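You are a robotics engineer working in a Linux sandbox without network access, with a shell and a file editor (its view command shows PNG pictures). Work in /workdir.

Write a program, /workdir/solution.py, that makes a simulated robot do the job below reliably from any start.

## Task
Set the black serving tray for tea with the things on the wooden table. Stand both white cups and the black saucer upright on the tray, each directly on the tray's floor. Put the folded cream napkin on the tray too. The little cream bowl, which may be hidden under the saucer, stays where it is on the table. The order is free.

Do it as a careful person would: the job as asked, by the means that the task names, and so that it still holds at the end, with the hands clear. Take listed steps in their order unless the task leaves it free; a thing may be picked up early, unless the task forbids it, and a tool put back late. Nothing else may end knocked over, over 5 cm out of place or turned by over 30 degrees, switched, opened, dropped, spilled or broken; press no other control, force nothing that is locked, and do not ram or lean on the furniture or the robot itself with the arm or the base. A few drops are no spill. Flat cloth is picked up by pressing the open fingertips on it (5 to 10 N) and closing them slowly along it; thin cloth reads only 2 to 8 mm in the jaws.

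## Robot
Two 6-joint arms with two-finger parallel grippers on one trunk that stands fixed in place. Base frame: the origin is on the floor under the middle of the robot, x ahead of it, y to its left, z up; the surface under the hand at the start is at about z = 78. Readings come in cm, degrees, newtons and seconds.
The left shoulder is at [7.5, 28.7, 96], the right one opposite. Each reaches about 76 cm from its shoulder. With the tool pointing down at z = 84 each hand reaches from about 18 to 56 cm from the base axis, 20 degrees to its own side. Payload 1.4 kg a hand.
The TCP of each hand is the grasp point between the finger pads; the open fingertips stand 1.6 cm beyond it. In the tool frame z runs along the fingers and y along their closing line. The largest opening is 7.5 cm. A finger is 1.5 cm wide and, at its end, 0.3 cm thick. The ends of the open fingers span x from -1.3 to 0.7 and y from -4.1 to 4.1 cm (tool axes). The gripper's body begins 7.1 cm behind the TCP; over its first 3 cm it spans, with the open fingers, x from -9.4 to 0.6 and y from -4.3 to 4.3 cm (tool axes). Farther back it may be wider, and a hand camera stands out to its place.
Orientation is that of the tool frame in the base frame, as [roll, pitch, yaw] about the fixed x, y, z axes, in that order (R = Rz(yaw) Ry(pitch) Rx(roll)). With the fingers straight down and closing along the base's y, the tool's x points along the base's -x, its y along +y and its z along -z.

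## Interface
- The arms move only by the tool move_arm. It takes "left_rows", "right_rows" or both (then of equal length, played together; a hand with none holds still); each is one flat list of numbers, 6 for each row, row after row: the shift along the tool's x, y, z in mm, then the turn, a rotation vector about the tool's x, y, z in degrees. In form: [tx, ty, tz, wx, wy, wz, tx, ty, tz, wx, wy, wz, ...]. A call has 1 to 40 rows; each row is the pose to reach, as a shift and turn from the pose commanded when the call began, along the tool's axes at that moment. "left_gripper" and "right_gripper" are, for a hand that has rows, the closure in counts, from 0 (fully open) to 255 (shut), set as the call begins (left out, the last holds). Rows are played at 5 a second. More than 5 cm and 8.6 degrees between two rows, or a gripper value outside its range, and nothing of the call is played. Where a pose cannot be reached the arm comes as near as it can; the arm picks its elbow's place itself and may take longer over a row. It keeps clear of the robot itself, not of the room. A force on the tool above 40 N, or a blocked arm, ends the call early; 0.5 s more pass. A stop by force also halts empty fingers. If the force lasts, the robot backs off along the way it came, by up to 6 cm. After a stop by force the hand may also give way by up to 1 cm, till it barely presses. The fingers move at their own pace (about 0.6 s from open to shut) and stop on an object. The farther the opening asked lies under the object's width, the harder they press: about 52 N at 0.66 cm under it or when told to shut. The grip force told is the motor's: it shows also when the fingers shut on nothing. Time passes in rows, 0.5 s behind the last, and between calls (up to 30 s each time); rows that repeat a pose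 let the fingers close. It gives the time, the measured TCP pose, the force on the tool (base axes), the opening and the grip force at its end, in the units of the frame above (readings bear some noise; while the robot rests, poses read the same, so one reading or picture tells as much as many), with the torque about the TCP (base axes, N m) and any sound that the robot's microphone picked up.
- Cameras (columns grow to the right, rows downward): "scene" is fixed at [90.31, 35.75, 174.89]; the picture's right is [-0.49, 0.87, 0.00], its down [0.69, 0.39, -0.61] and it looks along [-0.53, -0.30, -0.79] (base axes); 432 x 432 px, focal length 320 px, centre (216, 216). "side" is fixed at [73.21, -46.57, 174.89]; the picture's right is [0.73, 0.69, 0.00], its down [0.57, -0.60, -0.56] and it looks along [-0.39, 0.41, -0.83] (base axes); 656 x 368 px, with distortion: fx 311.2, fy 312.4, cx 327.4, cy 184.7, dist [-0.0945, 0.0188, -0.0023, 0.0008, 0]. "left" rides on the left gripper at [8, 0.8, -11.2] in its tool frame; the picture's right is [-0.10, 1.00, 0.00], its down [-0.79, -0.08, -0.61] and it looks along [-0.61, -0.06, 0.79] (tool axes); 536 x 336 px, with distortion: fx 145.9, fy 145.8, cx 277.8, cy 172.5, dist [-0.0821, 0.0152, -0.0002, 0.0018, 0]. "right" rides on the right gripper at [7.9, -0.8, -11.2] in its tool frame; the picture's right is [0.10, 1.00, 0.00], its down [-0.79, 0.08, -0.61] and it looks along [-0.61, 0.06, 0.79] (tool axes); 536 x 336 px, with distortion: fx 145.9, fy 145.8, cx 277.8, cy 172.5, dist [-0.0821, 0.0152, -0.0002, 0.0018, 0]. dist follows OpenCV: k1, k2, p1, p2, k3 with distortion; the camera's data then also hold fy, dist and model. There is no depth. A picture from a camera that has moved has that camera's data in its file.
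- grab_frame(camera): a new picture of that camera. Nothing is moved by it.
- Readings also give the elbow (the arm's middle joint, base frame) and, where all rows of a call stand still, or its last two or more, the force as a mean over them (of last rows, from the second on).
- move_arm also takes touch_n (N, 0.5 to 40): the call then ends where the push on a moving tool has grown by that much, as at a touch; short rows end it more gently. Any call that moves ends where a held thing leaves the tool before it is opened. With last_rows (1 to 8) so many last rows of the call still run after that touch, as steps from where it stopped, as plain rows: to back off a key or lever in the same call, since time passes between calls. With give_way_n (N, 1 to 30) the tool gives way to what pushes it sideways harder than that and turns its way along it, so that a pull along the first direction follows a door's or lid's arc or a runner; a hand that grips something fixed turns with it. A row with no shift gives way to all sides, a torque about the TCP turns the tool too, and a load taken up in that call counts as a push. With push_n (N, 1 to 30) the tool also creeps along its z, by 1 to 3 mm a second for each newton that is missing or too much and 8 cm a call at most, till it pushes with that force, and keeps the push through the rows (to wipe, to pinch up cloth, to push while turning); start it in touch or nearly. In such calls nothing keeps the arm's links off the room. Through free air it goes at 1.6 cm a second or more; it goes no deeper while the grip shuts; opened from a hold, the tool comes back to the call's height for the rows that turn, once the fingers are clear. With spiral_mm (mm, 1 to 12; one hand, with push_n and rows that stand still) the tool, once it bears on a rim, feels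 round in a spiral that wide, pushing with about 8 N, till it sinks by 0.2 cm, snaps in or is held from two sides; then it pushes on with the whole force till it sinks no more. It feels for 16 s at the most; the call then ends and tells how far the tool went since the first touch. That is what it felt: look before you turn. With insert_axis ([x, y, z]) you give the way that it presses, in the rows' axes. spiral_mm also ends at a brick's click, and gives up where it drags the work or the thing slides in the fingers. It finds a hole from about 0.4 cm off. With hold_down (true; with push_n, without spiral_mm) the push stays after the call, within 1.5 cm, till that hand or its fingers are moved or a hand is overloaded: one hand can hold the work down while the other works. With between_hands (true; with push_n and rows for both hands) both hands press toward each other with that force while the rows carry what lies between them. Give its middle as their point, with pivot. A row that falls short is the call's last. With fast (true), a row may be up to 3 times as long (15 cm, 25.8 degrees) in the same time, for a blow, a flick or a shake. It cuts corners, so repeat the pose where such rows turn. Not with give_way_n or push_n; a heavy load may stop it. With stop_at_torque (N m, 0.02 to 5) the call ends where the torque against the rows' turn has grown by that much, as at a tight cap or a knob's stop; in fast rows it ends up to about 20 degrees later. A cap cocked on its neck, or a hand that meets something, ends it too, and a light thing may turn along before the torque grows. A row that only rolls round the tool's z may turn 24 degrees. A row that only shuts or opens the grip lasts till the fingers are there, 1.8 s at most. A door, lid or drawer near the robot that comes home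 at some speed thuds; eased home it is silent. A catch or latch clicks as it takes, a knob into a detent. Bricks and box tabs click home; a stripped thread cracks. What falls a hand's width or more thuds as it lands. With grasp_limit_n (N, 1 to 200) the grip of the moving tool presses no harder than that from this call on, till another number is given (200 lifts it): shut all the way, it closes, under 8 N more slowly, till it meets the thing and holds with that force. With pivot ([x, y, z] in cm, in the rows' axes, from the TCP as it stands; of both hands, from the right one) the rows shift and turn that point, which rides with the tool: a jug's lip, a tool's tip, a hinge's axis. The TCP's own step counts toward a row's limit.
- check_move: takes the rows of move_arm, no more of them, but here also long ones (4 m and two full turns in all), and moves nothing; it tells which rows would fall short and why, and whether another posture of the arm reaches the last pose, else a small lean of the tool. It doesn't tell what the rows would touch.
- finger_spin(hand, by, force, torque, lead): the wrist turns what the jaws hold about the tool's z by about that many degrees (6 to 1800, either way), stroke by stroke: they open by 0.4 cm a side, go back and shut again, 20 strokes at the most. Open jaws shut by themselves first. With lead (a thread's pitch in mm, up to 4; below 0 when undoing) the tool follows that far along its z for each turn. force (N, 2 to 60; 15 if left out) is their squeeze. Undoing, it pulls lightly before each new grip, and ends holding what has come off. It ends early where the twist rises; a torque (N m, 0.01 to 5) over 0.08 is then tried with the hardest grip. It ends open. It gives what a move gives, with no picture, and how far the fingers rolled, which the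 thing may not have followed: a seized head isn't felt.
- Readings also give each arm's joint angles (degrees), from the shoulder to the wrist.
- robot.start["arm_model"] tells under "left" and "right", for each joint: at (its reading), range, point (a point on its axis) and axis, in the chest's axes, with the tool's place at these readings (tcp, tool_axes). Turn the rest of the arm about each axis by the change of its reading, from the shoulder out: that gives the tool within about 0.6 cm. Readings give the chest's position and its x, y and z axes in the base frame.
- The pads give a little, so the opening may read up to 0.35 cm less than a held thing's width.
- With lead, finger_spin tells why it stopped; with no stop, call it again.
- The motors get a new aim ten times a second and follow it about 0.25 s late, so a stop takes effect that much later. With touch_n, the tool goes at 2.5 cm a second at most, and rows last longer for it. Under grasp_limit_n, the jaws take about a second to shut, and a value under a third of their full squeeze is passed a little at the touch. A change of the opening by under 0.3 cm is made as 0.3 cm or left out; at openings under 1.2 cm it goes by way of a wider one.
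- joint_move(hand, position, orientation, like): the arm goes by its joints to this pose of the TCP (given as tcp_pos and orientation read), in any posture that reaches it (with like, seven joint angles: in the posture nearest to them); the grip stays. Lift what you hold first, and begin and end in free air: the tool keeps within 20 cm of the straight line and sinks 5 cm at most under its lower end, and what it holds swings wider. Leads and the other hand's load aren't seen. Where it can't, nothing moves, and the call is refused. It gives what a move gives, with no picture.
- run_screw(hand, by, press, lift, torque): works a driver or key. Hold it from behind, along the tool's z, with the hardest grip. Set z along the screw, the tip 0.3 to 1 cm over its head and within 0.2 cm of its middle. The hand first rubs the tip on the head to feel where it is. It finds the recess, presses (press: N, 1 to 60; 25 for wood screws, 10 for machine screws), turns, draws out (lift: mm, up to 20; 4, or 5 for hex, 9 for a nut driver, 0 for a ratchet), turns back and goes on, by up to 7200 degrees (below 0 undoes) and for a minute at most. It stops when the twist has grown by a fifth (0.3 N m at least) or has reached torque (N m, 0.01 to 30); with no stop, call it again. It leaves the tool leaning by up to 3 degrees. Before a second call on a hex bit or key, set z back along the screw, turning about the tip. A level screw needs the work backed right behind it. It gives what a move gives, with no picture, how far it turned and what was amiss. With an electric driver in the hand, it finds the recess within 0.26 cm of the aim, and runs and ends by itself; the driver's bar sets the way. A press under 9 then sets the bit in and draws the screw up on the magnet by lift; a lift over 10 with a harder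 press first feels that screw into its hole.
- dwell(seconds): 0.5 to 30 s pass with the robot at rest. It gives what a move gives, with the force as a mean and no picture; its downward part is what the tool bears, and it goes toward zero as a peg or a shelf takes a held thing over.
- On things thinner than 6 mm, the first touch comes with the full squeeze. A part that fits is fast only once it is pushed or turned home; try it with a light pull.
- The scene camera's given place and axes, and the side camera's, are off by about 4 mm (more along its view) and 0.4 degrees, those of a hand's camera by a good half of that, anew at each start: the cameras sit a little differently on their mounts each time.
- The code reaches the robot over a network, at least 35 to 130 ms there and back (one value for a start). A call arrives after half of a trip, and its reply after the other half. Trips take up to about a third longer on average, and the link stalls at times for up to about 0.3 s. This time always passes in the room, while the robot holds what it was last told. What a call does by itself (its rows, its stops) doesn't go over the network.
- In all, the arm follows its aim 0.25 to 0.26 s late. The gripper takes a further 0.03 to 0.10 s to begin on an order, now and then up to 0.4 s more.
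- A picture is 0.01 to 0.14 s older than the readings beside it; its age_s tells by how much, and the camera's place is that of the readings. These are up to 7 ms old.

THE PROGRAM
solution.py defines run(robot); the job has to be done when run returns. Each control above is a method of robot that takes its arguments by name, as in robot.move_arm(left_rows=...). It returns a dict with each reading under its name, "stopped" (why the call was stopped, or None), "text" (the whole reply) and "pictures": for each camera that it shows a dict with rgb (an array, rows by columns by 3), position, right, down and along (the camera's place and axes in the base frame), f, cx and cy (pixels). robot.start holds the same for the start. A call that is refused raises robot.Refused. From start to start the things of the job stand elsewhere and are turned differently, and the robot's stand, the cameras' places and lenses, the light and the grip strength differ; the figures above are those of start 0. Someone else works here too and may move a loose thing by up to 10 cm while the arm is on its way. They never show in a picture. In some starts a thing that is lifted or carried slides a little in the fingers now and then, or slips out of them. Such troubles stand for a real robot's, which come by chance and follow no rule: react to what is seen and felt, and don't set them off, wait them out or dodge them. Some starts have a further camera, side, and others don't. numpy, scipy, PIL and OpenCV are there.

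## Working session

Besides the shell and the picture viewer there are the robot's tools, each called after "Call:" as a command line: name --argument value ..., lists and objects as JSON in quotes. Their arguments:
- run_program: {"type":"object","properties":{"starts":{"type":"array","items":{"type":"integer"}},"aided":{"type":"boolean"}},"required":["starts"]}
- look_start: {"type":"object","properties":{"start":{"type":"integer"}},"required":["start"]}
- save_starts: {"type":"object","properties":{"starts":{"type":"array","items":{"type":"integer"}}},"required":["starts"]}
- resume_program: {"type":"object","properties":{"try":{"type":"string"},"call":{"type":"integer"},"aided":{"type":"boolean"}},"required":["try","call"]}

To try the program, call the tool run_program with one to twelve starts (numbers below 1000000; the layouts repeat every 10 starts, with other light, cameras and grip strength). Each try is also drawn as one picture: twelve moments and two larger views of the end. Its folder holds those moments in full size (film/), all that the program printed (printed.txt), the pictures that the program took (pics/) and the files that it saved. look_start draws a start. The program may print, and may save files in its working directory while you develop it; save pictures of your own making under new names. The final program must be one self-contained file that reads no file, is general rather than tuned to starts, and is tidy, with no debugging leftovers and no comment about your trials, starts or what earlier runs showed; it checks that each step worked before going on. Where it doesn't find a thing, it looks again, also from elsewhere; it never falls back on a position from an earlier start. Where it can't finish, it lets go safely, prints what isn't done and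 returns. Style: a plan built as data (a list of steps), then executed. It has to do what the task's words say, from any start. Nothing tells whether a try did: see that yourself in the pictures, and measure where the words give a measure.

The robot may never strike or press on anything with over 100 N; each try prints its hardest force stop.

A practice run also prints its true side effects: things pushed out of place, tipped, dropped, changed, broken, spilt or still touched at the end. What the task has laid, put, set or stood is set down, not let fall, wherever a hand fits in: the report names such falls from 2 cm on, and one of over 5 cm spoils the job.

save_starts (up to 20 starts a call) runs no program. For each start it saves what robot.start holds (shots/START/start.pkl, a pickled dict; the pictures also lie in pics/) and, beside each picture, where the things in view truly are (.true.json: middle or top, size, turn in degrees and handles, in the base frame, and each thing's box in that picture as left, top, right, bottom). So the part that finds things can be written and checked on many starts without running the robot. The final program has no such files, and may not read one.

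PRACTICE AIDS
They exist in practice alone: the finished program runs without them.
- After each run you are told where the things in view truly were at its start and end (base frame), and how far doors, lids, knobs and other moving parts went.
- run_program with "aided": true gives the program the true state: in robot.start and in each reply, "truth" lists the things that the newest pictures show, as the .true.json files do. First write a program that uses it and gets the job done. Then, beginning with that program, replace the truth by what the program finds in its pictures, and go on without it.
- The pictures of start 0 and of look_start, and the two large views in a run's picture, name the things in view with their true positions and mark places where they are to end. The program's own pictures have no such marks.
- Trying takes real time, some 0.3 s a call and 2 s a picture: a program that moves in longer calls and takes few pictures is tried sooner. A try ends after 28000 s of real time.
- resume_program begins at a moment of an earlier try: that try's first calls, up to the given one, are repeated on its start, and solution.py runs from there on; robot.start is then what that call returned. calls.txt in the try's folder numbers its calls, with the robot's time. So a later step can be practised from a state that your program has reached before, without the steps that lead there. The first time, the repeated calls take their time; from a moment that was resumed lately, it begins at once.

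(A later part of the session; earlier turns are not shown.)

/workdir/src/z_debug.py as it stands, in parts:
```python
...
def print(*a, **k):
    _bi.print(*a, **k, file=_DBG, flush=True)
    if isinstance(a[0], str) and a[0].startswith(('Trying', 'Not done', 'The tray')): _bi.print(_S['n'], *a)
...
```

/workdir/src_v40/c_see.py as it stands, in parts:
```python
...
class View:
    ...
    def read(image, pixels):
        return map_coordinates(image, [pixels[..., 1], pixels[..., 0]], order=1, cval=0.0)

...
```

```bash
cd /workdir; cat src/e_arm.py src/d_plan.py
```

```text
# ---------------------------------------------------------------- moving

JOINT_LAG = np.array([0.2, 0.65, 0.5, 0.25, 0.2, 0.2])       # degrees by which friction holds a joint back
JOINT_STIFFNESS = np.array([80, 80, 80, 10, 10, 10.0])       # N m per radian
TRAVEL_Z = 92.0


def steps_between(start, goal, step):
    """Poses along the straight line from start to goal, the goal included."""
    (tcp0, frame0), (tcp1, frame1) = start, goal
    spin = Rotation.from_matrix(frame0.T @ frame1).as_rotvec()
    count = int(max(length(tcp1 - tcp0) / step, np.degrees(length(spin)) / 4.5)) + 1
    return [(tcp0 + share * (tcp1 - tcp0), frame0 @ Rotation.from_rotvec(share * spin).as_matrix())
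            for share in np.arange(1, count + 1) / count]


class Arm:
    """One arm, moved with an allowance for the friction in its joints."""

    def __init__(self, robot, hand):
        self.robot, self.hand, self.reply = robot, hand, robot.start
        self.drag = np.zeros(6)      # the way each joint went last, -1..1

    def reading(self, name):
        return np.array(self.reply[f"{self.hand}_{name}"])

    @property
    def tcp(self):
        return self.reading("tcp_pos")

    @property
    def frame(self):
        return Rotation.from_euler("xyz", self.reading("orientation"), degrees=True).as_matrix()

    @property
    def joints(self):
        return joints_for(self.hand, self.tcp, self.frame)

    def parts(self):
        return arm_parts(self.hand, self.tcp, self.frame, self.reading("width"))

    def send(self, rows, opening=None, **options):
        options[f"{self.hand}_rows"] = [float(v) for v in np.ravel(rows)]
        if opening is not None:
            options[f"{self.hand}_gripper"] = int(round(255 * (1 - opening / 7.5)))
        self.reply = self.robot.move_arm(**options)
        if self.reply["stopped"]:
            raise Trouble(f"the {self.hand} arm stopped: {self.reply['stopped']}")

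    def rows(self, commanded, aims):
        """The rows that lead from the commanded joint angles through the aims."""
        bones0, frame0 = skeleton(self.hand, commanded)
        return [np.r_[10 * (bones[-1] - bones0[-1]) @ frame0, Rotation.from_matrix(frame0.T @ frame).as_rotvec(degrees=True)]
                for bones, frame in (skeleton(self.hand, aim) for aim in aims)]

    def follow(self, poses, opening=None):
        for first in range(0, len(poses), 40):
            joints, aims = self.joints, []
            commanded = joints + JOINT_LAG * self.drag
            for pose in poses[first:first + 40]:
                joints, before = joints_for(self.hand, *pose), joints
                self.drag = np.clip(self.drag + (joints - before) / 0.5, -1, 1)
                aims.append(joints + JOINT_LAG * self.drag)
            self.send(self.rows(commanded, aims), opening)
        if length(self.tcp - poses[-1][0]) > 4:
            raise Trouble(f"the {self.hand} arm fell short")

    def move(self, tcp, frame=None, step=2.0, opening=None, within=None):
        """Goes in a straight line; with within, once more if it ends farther off than that."""
        goal = (tcp, self.frame if frame is None else frame)
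        self.follow(steps_between((self.tcp, self.frame), goal, step) + [goal], opening)
        if within and length(self.tcp - tcp) > within:
            self.follow([goal] * 2)

    def rise(self, z, step=2.0):
        if self.tcp[2] < z - 1:
            self.move(overhead(self.hand, self.tcp, self.frame, z), step=step)

    def swing(self, tcp, frame, opening=None):
        """Goes by the joints, never dipping below the line between the two heights."""
        start, goal = self.joints, joints_for(self.hand, tcp, frame)
        poses, last = [], (self.tcp, self.frame)
        for share in np.linspace(0, 1, int(np.abs(goal - start).max() / 3.5) + 2)[1:]:
            bones, turned = skeleton(self.hand, start + share * (goal - start))
            place = overhead(self.hand, bones[-1], turned, self.tcp[2] + share * (tcp[2] - self.tcp[2]), 0)
            poses += steps_between(last, (place, turned), 3.0)
            last = poses[-1]
        self.follow(poses, opening)

    def travel(self, tcp, frame, opening=None):
        """Goes to a pose by way of a height that clears everything on the table."""
        self.rise(TRAVEL_Z)
        self.swing(overhead(self.hand, tcp, frame, TRAVEL_Z), frame, opening)
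        if length(self.tcp - tcp) > 1:
            self.move(tcp, frame)

    def park(self):
        azimuth = 50 if self.hand == "left" else -50
        tcp = YAW_AXIS[self.hand] + 21 * heading(azimuth) + 2 * UP
        if length(self.tcp - tcp) > 3:
            self.travel(tcp, tool_frame(azimuth, 8))

    def grip(self, opening, rows=4, force=200):
        self.send(np.zeros((rows, 6)), opening, grasp_limit_n=force)

    def touch_down(self, rows=12):
        """Sinks straight down until the hand, or what it holds, bears on something."""
        self.send(np.zeros((rows, 6)), push_n=3, insert_axis=[float(v) for v in -UP @ self.frame])

    def press(self, force):
        """Presses down by so much more, without the soft arm sliding the tips sideways."""
        joints = self.joints
        lever = [(skeleton(self.hand, joints + d)[0][-1, 2] - self.tcp[2]) / np.radians(0.1) / 100 for d in 0.1 * np.eye(6)]
        change = np.degrees(-force * np.array(lever) / JOINT_STIFFNESS)
        self.send(self.rows(joints, [joints + min(k / 3, 1) * change for k in range(1, 7)]))

    def press_until(self, force, tries):
        for _ in range(tries):
            if self.reading("force")[2] >= force:
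                break
            self.press(2.5)

    def look(self, trust=1.0):
        picture = self.robot.grab_frame(camera=self.hand)["pictures"][self.hand]
        return View(picture, self.parts()[-5:-1], trust)

    def look_level(self, trust=1.0):
        """A view whose camera is set right by the plumb line, and the turn that this took."""
        view = self.look(trust)
        error = plumb_error(view)
        if error is not None:
            view.axes, view.place = error @ view.axes, self.tcp + error @ (view.place - self.tcp)
        return view, error


# ---------------------------------------------------------------- planning

HANDS = ("right", "left")
HEADS = np.arange(0.0, 360.0, 12.0)
FINGERTIPS = np.array([-0.3, 0.0, 1.6])              # between the tips, in the tool's frame
PINCHED = np.array([0.2, 0.0, 1.0])                  # the middle of a pinched fold
PICK_OPENING = {"cup": 4.4, "saucer": 3.5}
RELEASE_OPENING = {"cup": 2.4, "saucer": 1.6}
PINCH_FROM_END = 4.8                 # the napkin is pinched this far from its end
NAPKIN_HANG = 15.0
NO_WAY = -99.0                       # the merit of what can't be done


def clearance(points, things):
    """The least distance from each set of points (..., n, 3) to these things."""
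    least = np.full(points.shape[:-2], 9.0)
    for thing in things:
        own = thing.to_own(points)
        if thing.kind == "tray":
            aside = np.maximum(box_depth(own, TRAY_FLOOR + 0.3), -box_depth(own, TRAY_OUTER))
            above = own[..., 2] - TRAY_HEIGHT
        else:
            aside = length(own[..., :2]) - RADIUS[thing.kind]
            above = own[..., 2] - HEIGHT[thing.kind]
            if thing.kind == "cup":
                aside = np.minimum(aside, length(own[..., :2] - (6.0, 0)) - 1.4)
        gap = np.where((aside > 0) & (above > 0), np.hypot(aside, above), np.maximum(aside, above))
        least = np.minimum(least, gap.min(-1))
    return least


def merit(hand, tcp, frame, opening, things, shifts=(), enough=15.0):
    """How good poses are: room around the gripper plus slack in the joints, also after the shifts."""
    tcp, frame = np.broadcast_arrays(tcp[..., None], frame)
    tcp = tcp[..., 0]
    ease = np.min([slack(hand, tcp + shift, frame) for shift in (0, *shifts)], axis=0)
    result = np.full(ease.shape, NO_WAY)
    can = ease >= 0
    if can.any():
        points = np.concatenate(gripper_parts(opening))
        points = points[(points @ frame[can][:, 2].T + tcp[can][:, 2]).min(1) < TABLE_Z + 10]
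        room = clearance(tcp[can][:, None] + points @ frame[can].transpose(0, 2, 1), things) if len(points) else 9
        result[can] = np.where(room > 0.2, np.minimum(room, 2.5) + 1.5 * np.minimum(ease[can] / enough, 1), NO_WAY)
    return result


@dataclass
class Grasp:
    """A way to hold a dish by its wall, given for head 0; other heads turn it about the dish's axis."""
    kind: str
    frame: np.ndarray
    offset: np.ndarray               # from the dish's foot to the TCP
    back: np.ndarray                 # from there to where the fingers are clear of it
    cost: float = 0.0

    def pose(self, foot, head, lean=UPRIGHT):
        spin = lean @ turn("z", head)
        return foot + spin @ self.offset, spin @ self.frame

    def way_out(self, head, lean=UPRIGHT):
        return lean @ turn("z", head) @ self.back

    def merit(self, hand, feet, things, opening, lean=UPRIGHT):
        """For each foot (first axis) and each of HEADS."""
        tcp, frame = self.pose(feet[:, None], HEADS, lean)
        return merit(hand, tcp, frame, opening, things, [4.5 * UP, self.way_out(HEADS, lean)])

    def righting_cost(self, hand, cup):
        """For each of HEADS: how close to the table the hand comes on a tipped cup, and whether it can right it."""
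        tcp, frame = self.pose(cup.foot, HEADS, cup.lean)
        low = (frame[:, 2] @ np.concatenate(gripper_parts(PICK_OPENING["cup"])).T).min(1) + tcp[:, 2] - TABLE_Z
        can = (low > 1.5) & (slack(hand, tcp + 4 * UP, self.pose(cup.foot, HEADS)[1]) >= 0)
        return np.where(can, np.maximum(4.5 - low, 0) / 2, -NO_WAY)


def cup_grasp(side, tilt):
    frame = turn("x", -5.0 * side) @ tool_frame(0, tilt)         # the wall flares by about 5 degrees
    offset = np.array([0, side * (RADIUS["cup"] - 0.35), HEIGHT["cup"] - 1.5]) + 0.3 * frame[:, 0]
    return Grasp("cup", frame, offset, 5.0 * UP, (max(tilt - 20, 0) / 25) ** 2)


def saucer_grasp(roll):
    frame = tool_frame(0, 57, roll)
    return Grasp("saucer", frame, np.array([-6.8, 0, 1.75]), -4.5 * frame[:, 2])


GRASPS = {"cup": [cup_grasp(side, tilt) for side in (1, -1) for tilt in (8, 20, 30, 40, 48)],
          "saucer": [saucer_grasp(roll) for roll in (90, -90)]}


def pick_opening(dish):
    return 2.2 if lies_low(dish) else PICK_OPENING[dish.kind]


def picks(scene, dish):
    """Each (hand, grasp, merit for each of HEADS) with which a dish can be picked up."""
    under = [scene.bowl] if dish.kind == "saucer" and not lies_low(dish) else []
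    found = []
    for hand in HANDS:
        for grasp in GRASPS[dish.kind]:
            value = grasp.merit(hand, dish.foot[None], scene.solids(dish, *under), pick_opening(dish), dish.lean)[0]
            if dish.leans:
                value -= grasp.righting_cost(hand, dish)
            if dish.kind == "cup":
                from_handle = np.abs(wrap(HEADS + 90 * np.sign(grasp.offset[1]) - dish.yaw))
                value = np.where(from_handle >= 60, value - np.maximum(100 - from_handle, 0) / 50, NO_WAY)
            if value.max() > NO_WAY / 2:
                found.append((hand, grasp, value - grasp.cost))
    return found


def pinching(point, frames):
    """The TCP whose fingertips are as low as this point of the cloth, with the pinch right over it."""
    return point - frames @ PINCHED * (1, 1, 0) - frames @ FINGERTIPS * UP


def lay_merit(scene, hand, middles, way):
    """For laying the napkin about these middles, pinched end leading along way: the merits and tilts."""
    tilts = np.array([15.0, 25.0, 35.0])
    frames = tool_frame(np.full(3, way + 90), tilts)
    tcp = pinching(middles[:, None] + (NAPKIN[0] - PINCH_FROM_END) * heading(way), frames)
    value = merit(hand, tcp, frames, 7.5, scene.solids(), [NAPKIN_HANG * (UP - heading(way))]) - np.abs(tilts - 30) / 40
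    return value.max(1), tilts[value.argmax(1)]


def napkin_hand(scene):
    return "right" if scene.napkin.foot[1] < 10 or scene.depth_on_tray(scene.napkin.foot) > 0 else "left"


def gaps(spots, fixed):
    """The free space between things on the tray, and to its walls, for a batch of layouts.

    A spot is (kind, places, half sizes along the tray's axes); gaps among the first so many are left out."""
    to_wall = {"saucer": 6.6, "cup": 3.4, "napkin": -0.6}
    between = {("cup", "cup"): 9.6, ("cup", "saucer"): 11.7, ("cup", "napkin"): 3.1, ("napkin", "saucer"): 7.2}
    found = []
    for i, (kind, places, half) in enumerate(spots):
        if i >= fixed:
            found += list((TRAY_FLOOR - half - np.abs(places) - to_wall[kind]).T)
            for other, there, other_half in spots[:i]:
                found.append(-box_depth(places - there, half + other_half) - between[tuple(sorted((kind, other)))])
    return np.array(found)


def spot_of(scene, thing):
    half = np.zeros(2)
    if thing.kind == "napkin":
        half = np.abs(turn("z", thing.yaw - scene.tray.yaw)[:2, :2]) @ thing.half
        half = np.maximum(half - 0.3 * (half - np.sort(thing.half)[::1 if half[0] < half[1] else -1]), 0)
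    return thing.kind, scene.tray.to_own(thing.foot)[None, :2], half


def arrange(scene, staying, moving):
    """Places on the tray for the moving things that leave most room and that the arms can serve.

    Returns them as things, in the same order, and the least gap."""
    cell = 1.6
    axes = [np.arange(-n, n + 1) * cell for n in (9, 7)]
    feet = scene.tray.to_base(grid(*axes, [FLOOR_Z - TABLE_Z]))
    choices = []                     # for each moving thing: its possible (yaw, half sizes, map of merits)
    for thing in moving:
        if scene.can_slide(thing):
            reach = np.min([length((feet - axis)[:, :2]) for axis in YAW_AXIS.values()], axis=0)
            effort = 0.004 * length(feet - thing.foot) ** 2 + np.maximum(reach - 61, 0)
            choices.append([(thing.yaw, spot_of(scene, thing)[2], -effort)])
        elif thing.kind != "napkin":
            maps = [value.max() + grasp.merit(hand, feet, scene.solids(*moving), RELEASE_OPENING[thing.kind]).max(1)
                    for hand, grasp, value in picks(scene, thing)]
            way = 0.003 * length(feet - thing.foot) ** 2 * (thing.kind == "cup")
            choices.append([(0.0, np.zeros(2), np.max(maps or [np.zeros(len(feet))], 0) - way + np.min(way))])
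        else:
            ways = scene.tray.yaw + np.arange(4) * 90
            choices.append([(way, NAPKIN[::(-1) ** k], lay_merit(scene, napkin_hand(scene), feet, way)[0])
                            for k, way in enumerate(ways)])
    fixed = [spot_of(scene, thing) for thing in staying]
    rng = np.random.default_rng(0)
    results = []
    for choice in product(*choices):
        maps = [np.maximum(value, -8).reshape(len(axes[0]), -1) for _, _, value in choice]

        def spots(x):
            return fixed + [(thing.kind, x[:, 2 * i:2 * i + 2], choice[i][1]) for i, thing in enumerate(moving)]

        def score(x):
            ease = sum(map_coordinates(value, (x[:, 2 * i:2 * i + 2] / cell + (9, 7)).T, order=1, mode="nearest")
                       for i, value in enumerate(maps))
            return 0.2 * ease - 0.6 * logsumexp(-gaps(spots(x), len(fixed)) / 0.6, axis=0)

        room = np.concatenate([TRAY_FLOOR - np.maximum(half, RADIUS.get(thing.kind, 0))
                               for thing, (_, half, _) in zip(moving, choice)])
        seeds = rng.uniform(-room, room, (12000, len(room)))
        for seed in seeds[np.argsort(-score(seeds))[:6]]:
            x, value = climb(score, seed, np.full(len(seed), 1.2), rounds=14)
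            results.append((value, x, choice, gaps(spots(x[None]), len(fixed)).min()))
    _, x, choice, least = max(results, key=lambda result: result[0])
    feet = scene.tray.to_base(np.c_[x.reshape(-1, 2), np.full(len(moving), FLOOR_Z - TABLE_Z)])
    return [replace(thing, foot=foot, yaw=yaw, lean=UPRIGHT) for thing, foot, (yaw, _, _) in zip(moving, feet, choice)], least


@dataclass
class Transfer:
    hand: str
    grasp: Grasp
    pick_head: float
    place_head: float


def plan_transfer(scene, dish, foot, to_come, options):
    """The best of the pick options for standing a dish on foot; to_come are things yet to be set."""
    best, best_value = None, NO_WAY / 2
    for hand, grasp, pick in options:
        place = grasp.merit(hand, foot[None], scene.solids(dish), RELEASE_OPENING[dish.kind])[0]
        spin = HEADS[None] - HEADS[:, None]
        value = pick[:, None] + place[None] - np.abs(wrap(spin)) / 200
        if dish.kind == "cup":
            handle = foot + 6.2 * heading(dish.yaw + spin) + 3.4 * UP
            room = clearance(handle[..., None, :], [t for t in scene.solids(dish) + to_come if t.kind == "cup"]) - 1.3
            value = np.where(room > 0.3, value + np.minimum(room, 3) / 2, NO_WAY)
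            value += 0.4 * np.minimum(scene.depth_on_tray(handle), 1.5)
        if value.max() > best_value:
            i, j = np.unravel_index(value.argmax(), value.shape)
            best, best_value = Transfer(hand, grasp, HEADS[i], HEADS[j]), value.max()
    if best is None:
        raise NoWay(f"no way to bring the {dish.kind} to its place")
    return best


def bearing(hand, point):
    out = point - YAW_AXIS[hand]
    return np.degrees(np.arctan2(out[1], out[0]))


def carry_path(hand, start, goal, load, things):
    """Level poses that swing a load (points in the tool's frame) about the shoulder, as low as is safe."""
    (tcp0, frame0), (tcp1, frame1) = start, goal
    joints0, joints1 = joints_for(hand, tcp0, frame0), joints_for(hand, tcp1, frame1)
    change = frame1 @ frame0.T
    likely = (joints1 - joints0) @ (1, 0, 0, 0, 0, -1)
    spin = likely + wrap(np.degrees(np.arctan2(change[1, 0], change[0, 0])) - likely)
    count = int(max(length(tcp1 - tcp0) / 1.8, abs(spin) / 4.5)) + 2
    axis = YAW_AXIS[hand] * (1, 1, 0)
    radii = np.linspace(length((tcp0 - axis)[:2]), length((tcp1 - axis)[:2]), count)
    path = axis + radii[:, None] * heading(np.linspace(bearing(hand, tcp0), bearing(hand, tcp1), count))
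    frames = turn("z", np.linspace(0, spin, count)) @ frame0
    heights = tcp1[2] + np.arange(3.5, 14, 0.5)
    points = np.concatenate(gripper_parts(1.0) + [load]) @ frames.transpose(0, 2, 1) + path[:, None]
    free = np.array([clearance(points + z * UP, things) >= 2.0 for z in heights])
    free[-1] = True
    needed = heights[free.argmax(0)]
    apart = np.abs(np.arange(count)[:, None] - np.arange(count))
    path[:, 2] = (needed - 0.6 * np.maximum(apart - 1, 0)).max(1)
    return [(overhead(hand, p, frame, p[2], 0), frame) for p, frame in zip(path, frames)]


def pinch_merit(scene, hand, napkin, shifts):
    """For pinching the napkin near its right end after these shifts: merits, tips and frames."""
    head = bearing(hand, napkin.foot) + wrap(napkin.yaw + 90 - bearing(hand, napkin.foot), 180)
    frames = tool_frame(np.full(3, head), np.array([24.0, 30.0, 35.0]))
    tips = napkin.foot + shifts + max(napkin.half[0] - PINCH_FROM_END, 0) * heading(head - 90) + 0.4 * UP
    value = merit(hand, pinching(tips[:, None], frames), frames, 7.5, scene.solids(), enough=22) + (0, 0.2, 0.3)
    return value.max(1), tips, frames[value.argmax(1)]


def plan_drag(scene, hand):
    """The shift of the napkin over the table that makes it easiest to pinch; often none is needed."""
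    napkin = scene.napkin
    shifts = grid(np.arange(-20, 21, 2), np.arange(-20, 21, 2), [0])
    edge = napkin.to_base(grid(np.linspace(-1, 1, 9), np.linspace(-1, 1, 5), [0]) * np.r_[napkin.half, 0])
    room = np.array([clearance(edge + share * shifts[:, None], scene.solids()) for share in (0, 0.25, 0.5, 0.75, 1)])
    value = pinch_merit(scene, hand, napkin, shifts)[0]
    value = np.where(shifts.any(1), value - 0.05 * np.maximum(length(shifts), 6), value + 9 * (value > 3.1))
    value[room.min(0) < min(1.5, room[0, 0])] = NO_WAY
    if value.max() < NO_WAY / 2:
        raise NoWay("the napkin can't be brought within reach")
    return shifts[value.argmax()]


def plan_freeing(scene):
    """The shift that takes the saucer clear of other things, to a place on the table where it can be picked up."""
    saucer, napkin = scene.saucer, scene.napkin
    shifts = grid(np.arange(-16, 17), np.arange(-16, 17), [TABLE_Z - saucer.foot[2]])
    room = np.array([scene.saucer_room(saucer.foot + share * shifts) for share in np.linspace(0, 1, 6)])
    shifts = shifts[(room[-1] > 1.5) & (room.min(0) > min(room[0, 0], 0) - 0.5) & (length(shifts) > 2)]
    cost = length(shifts) - 12 * shifts[:, :2] @ saucer.lean[:2, 2] / length(shifts)     # downhill is easier
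    if napkin:
        cost += 2 * np.maximum(box_depth(napkin.to_own(saucer.foot + shifts), napkin.half) + 5, 0)
    for shift in shifts[np.argsort(cost)][:300:2]:
        if picks(scene, Thing("saucer", saucer.foot + shift)):
            return shift
    raise NoWay("there is no room to slide the saucer to")


def plan_slide(scene, thing, shift):
    """Hand, tip and frame for sliding the napkin or the saucer by shift under the shut fingertips."""
    tilts = [10, 25, 40, 48, 55] if thing.kind == "napkin" else [10, 25, 40]
    things = scene.solids(thing, scene.tray) if thing.leans else scene.solids(thing)     # it may cover the rim
    best, best_value = None, NO_WAY / 2
    for hand in HANDS:
        azimuth = bearing(hand, thing.foot)
        options = grid(azimuth + np.arange(-45, 46, 15), tilts, [90, -90], [1.5, 3.5])
        frames = tool_frame(*options[:, :3].T)
        tips = thing.foot + options[:, 3:] * shift / (length(shift) + 1e-6) + 0.4 * UP
        value = np.min([merit(hand, tips + share * shift - frames @ FINGERTIPS, frames, 0, things, [3 * UP])
                        for share in np.linspace(0, 1, 7)], axis=0)
        value -= options[:, 3] / 10 + np.abs(options[:, 0] - azimuth) / 100 + (options[:, 1] / 60) ** 2
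        if value.max() > best_value:
            best, best_value = (hand, tips[value.argmax()], frames[value.argmax()]), value.max()
    if best is None:
        raise NoWay(f"the {thing.kind} is out of reach")
    return best
```

```bash
cd /workdir; python3 - <<'E'
exec(open('/tmp/ed.py').read())
import inspect
print(open('/tmp/ed.py').read())
E
cat src/a_geom.py | sed -n 1,60p
```

```text
def sub(f,a,b,n=1):
    f='/workdir/src/'+f
    s=open(f).read(); assert s.count(a)>=1,(f,a); assert n==0 or s.count(a)==n,(f,a,s.count(a)); open(f,'w').write(s.replace(a,b))
def between(f,a,b,new):
    f='/workdir/src/'+f
    s=open(f).read(); i=s.index(a); j=s.index(b,i) if b else len(s); open(f,'w').write(s[:i]+new+s[j:])

"""Sets the serving tray for tea: saucer, napkin and both cups.

Lengths are in cm, angles in degrees, forces in N; places are in the base frame.
"""
from contextlib import suppress
from copy import copy
from dataclasses import dataclass, field, replace
from itertools import product
from operator import itemgetter

import cv2
import numpy as np
from scipy.ndimage import map_coordinates
from scipy.spatial.transform import Rotation
from scipy.special import logsumexp

UP = np.array([0.0, 0.0, 1.0])
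UPRIGHT = np.eye(3)
TABLE_Z = 78.0
FLOOR_Z = TABLE_Z + 0.3              # the tray's floor


class Trouble(Exception):
    """A step did not go as planned."""


class NoWay(Trouble):
    """A step can't be planned as things stand; another one may clear the way."""


# ---------------------------------------------------------------- geometry

def heading(angle):
    """Level unit vectors at these angles from the base's x."""
    a = np.radians(angle)
    return np.stack([np.cos(a), np.sin(a), np.zeros_like(a)], -1)


def turn(axis, angle):
    """Rotation matrices about the axis "x", "y" or "z"."""
    a = np.radians(angle)
    vectors = np.multiply.outer(a, np.eye(3)["xyz".index(axis)])
    return Rotation.from_rotvec(vectors.reshape(-1, 3)).as_matrix().reshape(np.shape(a) + (3, 3))


def tipped(angles):
    """The rotation that tips the upright toward x and y by these two angles."""
    return Rotation.from_rotvec(np.radians(np.cross(UP, np.r_[angles, 0]))).as_matrix()


def tool_frame(head, tilt=0.0, roll=0.0):
    """Fingers pointing down, leant by tilt toward head, then rolled about themselves."""
    return turn("z", head) @ turn("y", -np.asarray(tilt)) @ np.diag([-1.0, 1.0, -1.0]) @ turn("z", roll)


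def wrap(angle, period=360.0):
    return (angle + period / 2) % period - period / 2


def length(v):
```

```bash
cd /workdir; sed -n 1,300p src/c_see.py
```

```text
# ---------------------------------------------------------------- seeing

SEARCH_CELL = 0.5
SEARCH_X = np.arange(8.0, 100.0, SEARCH_CELL)
SEARCH_Y = np.arange(-72.0, 72.0, SEARCH_CELL)
TABLE_X, TABLE_Y = (18.0, 92.0), (-62.0, 60.0)       # where things are looked for
PALE = ("cup", "napkin", "bowl")
SIZES = (0.97, 1.0, 1.03)                            # how a dish may differ from its model
LEANS = {"cup": (20, 68, 15), "saucer": (5, 28, 8)}  # least and most that a fallen dish leans, and the search's step


def level_off(step):
    return step / (np.abs(step) + 0.6)


class View:
    """A picture with its camera, and maps of how pale and how wooden each pixel looks."""

    def __init__(self, picture, in_the_way=(), trust=1.0):
        self.trust = trust
        self.place = np.array(picture["position"], float)
        axes = np.array([picture["right"], picture["down"], picture["along"]], float).T
        self.axes = Rotation.from_matrix(axes).as_matrix()
        self.focal = np.array([picture["f"], picture.get("fy", picture["f"])], float)
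        self.centre = np.array([picture["cx"], picture["cy"]], float) - 0.5
        self.lens = np.array(picture.get("dist", np.zeros(5)), float)
        self.rgb = np.asarray(picture["rgb"])[..., :3]
        soft = cv2.GaussianBlur(self.rgb.astype(np.float32), (0, 0), 0.7)
        self.wood = (soft[..., 0] - soft[..., 1]) / (soft.sum(2) + 20) / 0.1
        self.pale = np.log(soft[..., 2] + 15) / 0.5
        self.light = np.log(soft.mean(2) + 10) / 0.3
        self.red = np.log(soft[..., 0] + 10) / 0.15
        self.blue = (soft @ (1, -3, 2)) / (soft.sum(2) + 20) / 0.06
        self.open = np.ones(self.wood.shape, np.float32)     # 0 where the robot is in the way
        for cloud in in_the_way:
            self.cover(cloud)

    def cover(self, cloud):
        """Marks what lies behind a convex cloud as out of sight."""
        cloud = cloud[(cloud - self.place) @ self.axes[:, 2] > 1]
        if len(cloud) > 2:
            hull = cv2.convexHull(np.round(self.project(cloud)).astype(np.int32))
            cv2.fillConvexPoly(self.open, hull, 0)
            cv2.polylines(self.open, [hull], True, 0, 3)

    def without(self, cloud):
        view = copy(self)
        view.open = self.open.copy()
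        view.cover(cloud)
        return view

    def project(self, points):
        q = (points - self.place) @ self.axes
        depth = np.maximum(q[..., 2], 1e-3)
        x, y = q[..., 0] / depth, q[..., 1] / depth
        r2 = np.minimum(x * x + y * y, 9.0)
        k1, k2, p1, p2, k3 = self.lens
        gain = 1 + r2 * (k1 + r2 * (k2 + r2 * k3))
        bent = np.stack([x * gain + 2 * p1 * x * y + p2 * (r2 + 2 * x * x),
                         y * gain + 2 * p2 * x * y + p1 * (r2 + 2 * y * y)], -1)
        return np.clip(bent * self.focal + self.centre, -3000, 3000)

    def rays(self, pixels):
        matrix = np.array([[self.focal[0], 0, self.centre[0]], [0, self.focal[1], self.centre[1]], [0, 0, 1]])
        flat = cv2.undistortPointsIter(np.asarray(pixels, float).reshape(-1, 1, 2), matrix, self.lens,
                                       None, None, (3, 40, 1e-6)).reshape(-1, 2)
        rays = np.c_[flat, np.ones(len(flat))] @ self.axes.T
        return rays / length(rays)[:, None]

    @staticmethod
    def read(image, pixels):
        return map_coordinates(image, [pixels[..., 1], pixels[..., 0]], order=1, cval=0.0)

    def from_above(self, image, z):
        """The image as it would look from straight above, for things at height z."""
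        x, y = np.meshgrid(SEARCH_X, SEARCH_Y, indexing="ij")
        pixels = self.project(np.stack([x, y, np.full_like(x, z)], -1)).astype(np.float32)
        return cv2.remap(image, pixels[..., 0], pixels[..., 1], cv2.INTER_LINEAR)

    def silhouette(self, cloud, count):
        """Points along the outline of a convex cloud, and the outward normals in the picture."""
        pixels = self.project(cloud)
        hull = cv2.convexHull(pixels.astype(np.float32), returnPoints=False)[:, 0]
        hull = np.r_[hull, hull[0]]
        run = np.r_[0, np.cumsum(length(np.diff(pixels[hull], axis=0)) + 1e-6)]

        def at(share):
            return np.stack([np.interp(share * run[-1], run, cloud[hull, k], period=run[-1]) for k in range(3)], -1)

        share = (np.arange(count) + 0.5) / count
        along = self.project(at(share + 0.3 / count)) - self.project(at(share - 0.3 / count))
        normals = along[:, ::-1] * (1, -1) / (length(along)[:, None] + 1e-9)
        points = at(share)
        return points, normals * np.sign(((self.project(points) - pixels.mean(0)) * normals).sum())

    def contrast(self, kind, points, normals, reach):
        """How like an edge of that kind of thing each point looks (-1..1), and whether it is in sight."""
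        pixels = self.project(points)
        inner, outer = pixels - reach * normals, pixels + reach * normals

        def rise(image, far=1):
            return self.read(image, pixels + far * reach * normals) - self.read(image, pixels - far * reach * normals)

        def line(way):
            a, b, c = (2.5 * self.read(self.light, pixels + k * reach * way) for k in (-1, 0, 1))
            return 0.7 * level_off(np.hypot(a - c, 2 * b - a - c)) + 0.2 * level_off(2 * np.maximum(2 * b - a - c, 0))

        if kind in PALE:
            value = level_off(-rise(self.pale))
        elif kind == "crease":       # lighter or darker, as the lamps stand
            value = np.abs(level_off(1.5 * rise(self.light, 0.45)))
        elif kind == "glossy":       # black glaze, seen at a slant, may mirror the windows
            red = rise(self.red)
            value = 0.45 * level_off(1.5 * rise(self.wood)) + 0.7 * level_off(np.maximum(red, -0.8 * red) / 2)
        elif kind == "faint":        # black on black: a thin line, a little bluer inside, and no mere shadow
            value = (line(normals) - line(normals[:, ::-1] * (1, -1))
                     - 0.3 * level_off(rise(self.blue, 2)) - 0.15 * level_off(2.5 * rise(self.light)))
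            on_wood = np.clip((self.read(self.wood, pixels + 2.5 * normals) - 0.9) / 0.6, 0, 1)
            value += on_wood * (0.8 * level_off(1.5 * rise(self.wood)) - 0.05 - value)
        else:
            value = level_off(1.5 * rise(self.wood))
        seen = np.minimum(self.read(self.open, inner), self.read(self.open, outer)) > 0.99
        return seen * value, seen


@dataclass
class Sighting:
    thing: Thing
    quality: float                   # mean contrast along the part of the outline in sight
    seen: float                      # that part's share
    fits: list = None                # the single views' sightings behind a merged one


def fit_outline(view, guess):
    """Shifts, sizes and turns a thing on its level until its outline lies on the picture's edges."""
    kind, thing, size = guess.kind, guess, np.ones(3)
    spread = np.array([1.2, 1.2] + {"tray": [0.006, 2.0], "napkin": [0.05, 4.0, 0.05]}.get(kind, [0.025]))
    outlines = [(kind, SHAPES[kind] * np.r_[guess.half / NAPKIN, 1], 56)]
    if kind == "tray":               # its shadow, or glare, may take the colour out of the wood beside it
        outlines = [(kind, SHAPES[kind], 96)] + [("crease", cloud, 36) for cloud in TRAY_CREASES]

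    def unpack(x):
        x = np.pad(x, ((0, 0), (0, 5 - x.shape[1])))
        none = np.zeros(len(x))
        return np.c_[x[:, :2], none], np.exp(np.c_[x[:, 2] + x[:, 4], x[:, 2] - x[:, 4], none]), x[:, 3]

    for reach, share in ((2.5, 1.0), (1.4, 0.3)):
        lines = [(look, *view.silhouette(thing.to_base(cloud * size), count)) for look, cloud, count in outlines]

        def edges(x):
            shift, stretch, yaw = unpack(x)
            spin, foot = turn("z", thing.yaw + yaw).transpose(0, 2, 1), (thing.foot + shift)[:, None]
            return np.concatenate([view.contrast(look, (thing.to_own(points) * stretch[:, None]) @ spin + foot, normals, reach)
                                   for look, points, normals in lines], -1)

        best = climb(lambda x: edges(x)[0].mean(1) - (0.0015 if kind == "tray" else 0.003) * length(x / spread) ** 2,
                     np.zeros(len(spread)), share * spread, rounds=6, batch=200)[0]
        values, seen = edges(best[None])
        shift, stretch, yaw = (part[0] for part in unpack(best[None]))
        thing, size = replace(thing, foot=thing.foot + shift, yaw=thing.yaw + yaw), size * stretch
    quality = values.sum() / max(seen.sum(), 1)
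    if kind == "napkin":
        thing.half = guess.half * size[:2]
    if kind == "cup":                # before the napkin its outline fades, but nothing else has such a rim
        near = thing.foot + 0.3 * grid((-1, 0, 1), (-1, 0, 1), [0])
        quality += max(max(rim_scores(view, near, scale * UPRIGHT).max() for scale in SIZES) - 0.3, 0)
    return Sighting(thing, quality, seen.mean())


def candidates(views, kind, z, count):
    """The likeliest places of a thing with its foot at z: alike inside, unlike just outside."""
    size = {"tray": 30, "napkin": 14, "saucer": 11, "bowl": 8}[kind]
    span = np.arange(-size, size + 0.01, SEARCH_CELL)
    cells = grid(span, span, [0]).reshape(len(span), len(span), 3)
    level = z + (0.3 if kind == "napkin" else 2.1)
    looks = sight = 0
    for view in views:
        plain = np.clip((1.5 - view.wood) / 0.8, 0, 1)
        white = np.clip((view.pale - np.percentile(view.pale, 99) + 2.0) / 1.2, 0, 1)
        image = {"tray": plain, "saucer": plain * (1 - white)}.get(kind, plain * white)
        looks = looks + view.from_above((image * view.open).astype(np.float32), level)
        sight = sight + view.from_above(view.open, level)
    looks = np.where(sight > 0.5, looks / np.maximum(sight, 0.5), 0.4).astype(np.float32)
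    yaws = {"tray": np.arange(0, 180, 5), "napkin": np.arange(0, 180, 10)}.get(kind, [0])
    scores = []
    for yaw in yaws:
        own = cells @ turn("z", yaw)
        if kind == "tray":
            depth = box_depth(own, TRAY_OUTER - (0.8, 0))
        elif kind == "napkin":
            depth = box_depth(own, NAPKIN)
        else:
            depth = RADIUS[kind] - length(own)
        inside, around = (depth > 0.3) & (depth < 5), (depth < -0.5) & (depth > -2.8)
        scores.append(cv2.filter2D(looks, -1, (inside / inside.sum() - around / around.sum()).astype(np.float32)))
    best, which = np.max(scores, 0), np.argmax(scores, 0)
    x, y = np.meshgrid(SEARCH_X, SEARCH_Y, indexing="ij")
    best[(x < TABLE_X[0]) | (x > TABLE_X[1]) | (y < TABLE_Y[0]) | (y > TABLE_Y[1])] = -1
    found = []
    for _ in range(count):
        i = np.unravel_index(best.argmax(), best.shape)
        if best[i] > 0.15:
            found.append(Thing(kind, np.array([x[i], y[i], z]), float(yaws[which[i]])))
        best[np.hypot(x - x[i], y - y[i]) < 7] = -1
    return found


def find_handle(cup, views, as_seen):
    """Adds what the views show of a cup's handle to its clues, and turns it the likeliest way.

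    as_seen holds the cup as it lies in each view."""
    angles = np.arange(0, 360, 5)
    for view, seen in zip(views, as_seen):
        body = np.zeros(view.wood.shape, np.float32)
        outline = view.project(view.silhouette(seen.to_base(1.02 * SHAPES["cup"]), 40)[0])
        cv2.fillConvexPoly(body, np.round(8 * outline).astype(np.int32), 1, shift=3)
        handles = HANDLE @ (seen.lean @ turn("z", angles)).transpose(0, 2, 1) + seen.foot
        pixels = view.project(handles)
        shown = view.read(view.open * (1 - body), pixels) > 0.5
        pale = view.read(view.pale, pixels)
        sides = np.maximum(*[np.where(np.roll(shown, k, 0), np.roll(pale, k, 0), -np.inf) for k in (4, -4)])
        beside = np.where(np.isfinite(sides), sides, pale)
        cup.clues = cup.clues + np.where(shown, np.clip(pale - beside, -0.5, 1.5) - 0.2, 0).mean(1)
        if cup.leans:                # it may rest on its handle
            cup.clues += np.interp(handles[..., 2].min(1) - TABLE_Z, (-1.0, -0.3, 1.0, 2.0), (-1, 0.15, 0.15, 0))
    cup.yaw = float(angles[(2 * cup.clues + np.roll(cup.clues, 1) + np.roll(cup.clues, -1)).argmax()])


def fit_dish(view, guess, span, freedom=1.0):
    """A cup's or saucer's place as a hand camera sees it; freedom is the play given to height and lean."""
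    kind, rim = guess.kind, HEIGHT[guess.kind] * UP
    look = "glossy" if kind == "saucer" else kind
    ring, play = heading(np.arange(0, 360, 9)), freedom * np.array([1.0, 4.0, 4.0])
    x = np.zeros(5)

    def lean(x):
        return Rotation.from_rotvec(np.radians(np.c_[x[:, 3:], np.zeros(len(x))])).as_matrix() @ guess.lean

    def placed(points, x):
        return (points - rim) @ lean(x).transpose(0, 2, 1) + (guess.foot + guess.lean @ rim + x[:, :3])[:, None]

    def bright_rim(x):
        on, within, beyond = (view.project(placed(r * ring + rim, x)) for r in (4.42, 3.8, 5.0))
        ridge = view.read(view.light, on) - (view.read(view.light, within) + view.read(view.light, beyond)) / 2
        return (view.read(view.open, on) * ridge / (np.abs(ridge) + 1)).mean(1)

    for stage, reach in enumerate((3.5, 2.2, 1.4, 1.0)):
        cloud = placed(SHAPES[kind], x[None])[0]
        points, normals = view.silhouette(cloud, 72)
        own = (points - placed(rim[None], x[None])[0]) @ lean(x[None])[0] + rim

        def score(tries):
            values, seen = view.contrast(look, placed(own, tries), normals, reach)
            total = values.sum(1) / np.maximum(seen.sum(1), 40)
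            if kind == "cup" and stage:
                total = total + 0.4 * bright_rim(tries)
            return total - 0.006 * length(tries[:, 2:] / play) ** 2

        if stage == 0:
            steps = np.arange(-span, span + 0.01, 0.35)
            tries = grid(steps, steps, play[0] * np.linspace(-1.2, 1.2, 5), [0], [0])
            x = tries[score(tries).argmax()]
        x = climb(score, x, np.r_[0.6, 0.6, 0.6 * play] / (1 + 0.7 * stage), rounds=10)[0]
    values, seen = view.contrast(look, placed(own, x[None]), normals, 1.5)
    quality = values.sum() / max(seen.sum(), 1)
    if kind == "cup":                # its shaded wall may look like the table, its rim never does
        quality = (quality + bright_rim(x[None])[0]) / 2
    found = replace(guess, foot=placed(np.zeros((1, 3)), x[None])[0, 0], lean=lean(x[None])[0])
    return Sighting(found, quality, seen.mean())


def plumb_error(view):
    """The turn that takes a hand camera's read axes to its true ones, from the room's upright edges.

    Returns None where too few edges agree."""
    grey = cv2.cvtColor(np.ascontiguousarray(view.rgb), cv2.COLOR_RGB2GRAY) / 255.0
    lines = cv2.createLineSegmentDetector().detect((255 * grey ** 0.6).astype(np.uint8))[0]
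    if lines is None:
        return None
    ends = lines.reshape(-1, 2, 2).astype(float)
    size = length(ends[:, 0] - ends[:, 1])
    rays = view.rays(ends).reshape(-1, 2, 3)
    normals = np.cross(rays[:, 0], rays[:, 1])
    normals /= length(normals)[:, None] + 1e-12
    level = length(rays.mean(1)[:, :2])
    keep = (size > 12) & (level > 0.5) & (np.abs(normals[:, 2]) < 0.22 * level) & (view.read(view.open, ends.mean(1)) > 0.99)
    normals, size, level = normals[keep], size[keep], level[keep]
    steps = np.radians(np.arange(-8, 8.01, 0.15))
    uprights = grid(steps, steps, [1])
    misfit = np.degrees(uprights @ normals.T / level) / (0.35 + 12 / size)
    best = (np.exp(-0.5 * misfit ** 2) @ size).argmax()
    if (np.abs(misfit[best]) < 2).sum() < 5 or np.abs(uprights[best, :2]).max() >= steps[-1]:
        return None
    return Rotation.from_rotvec([uprights[best, 1], -uprights[best, 0], 0]).as_matrix()


@dataclass
class Scene:
```

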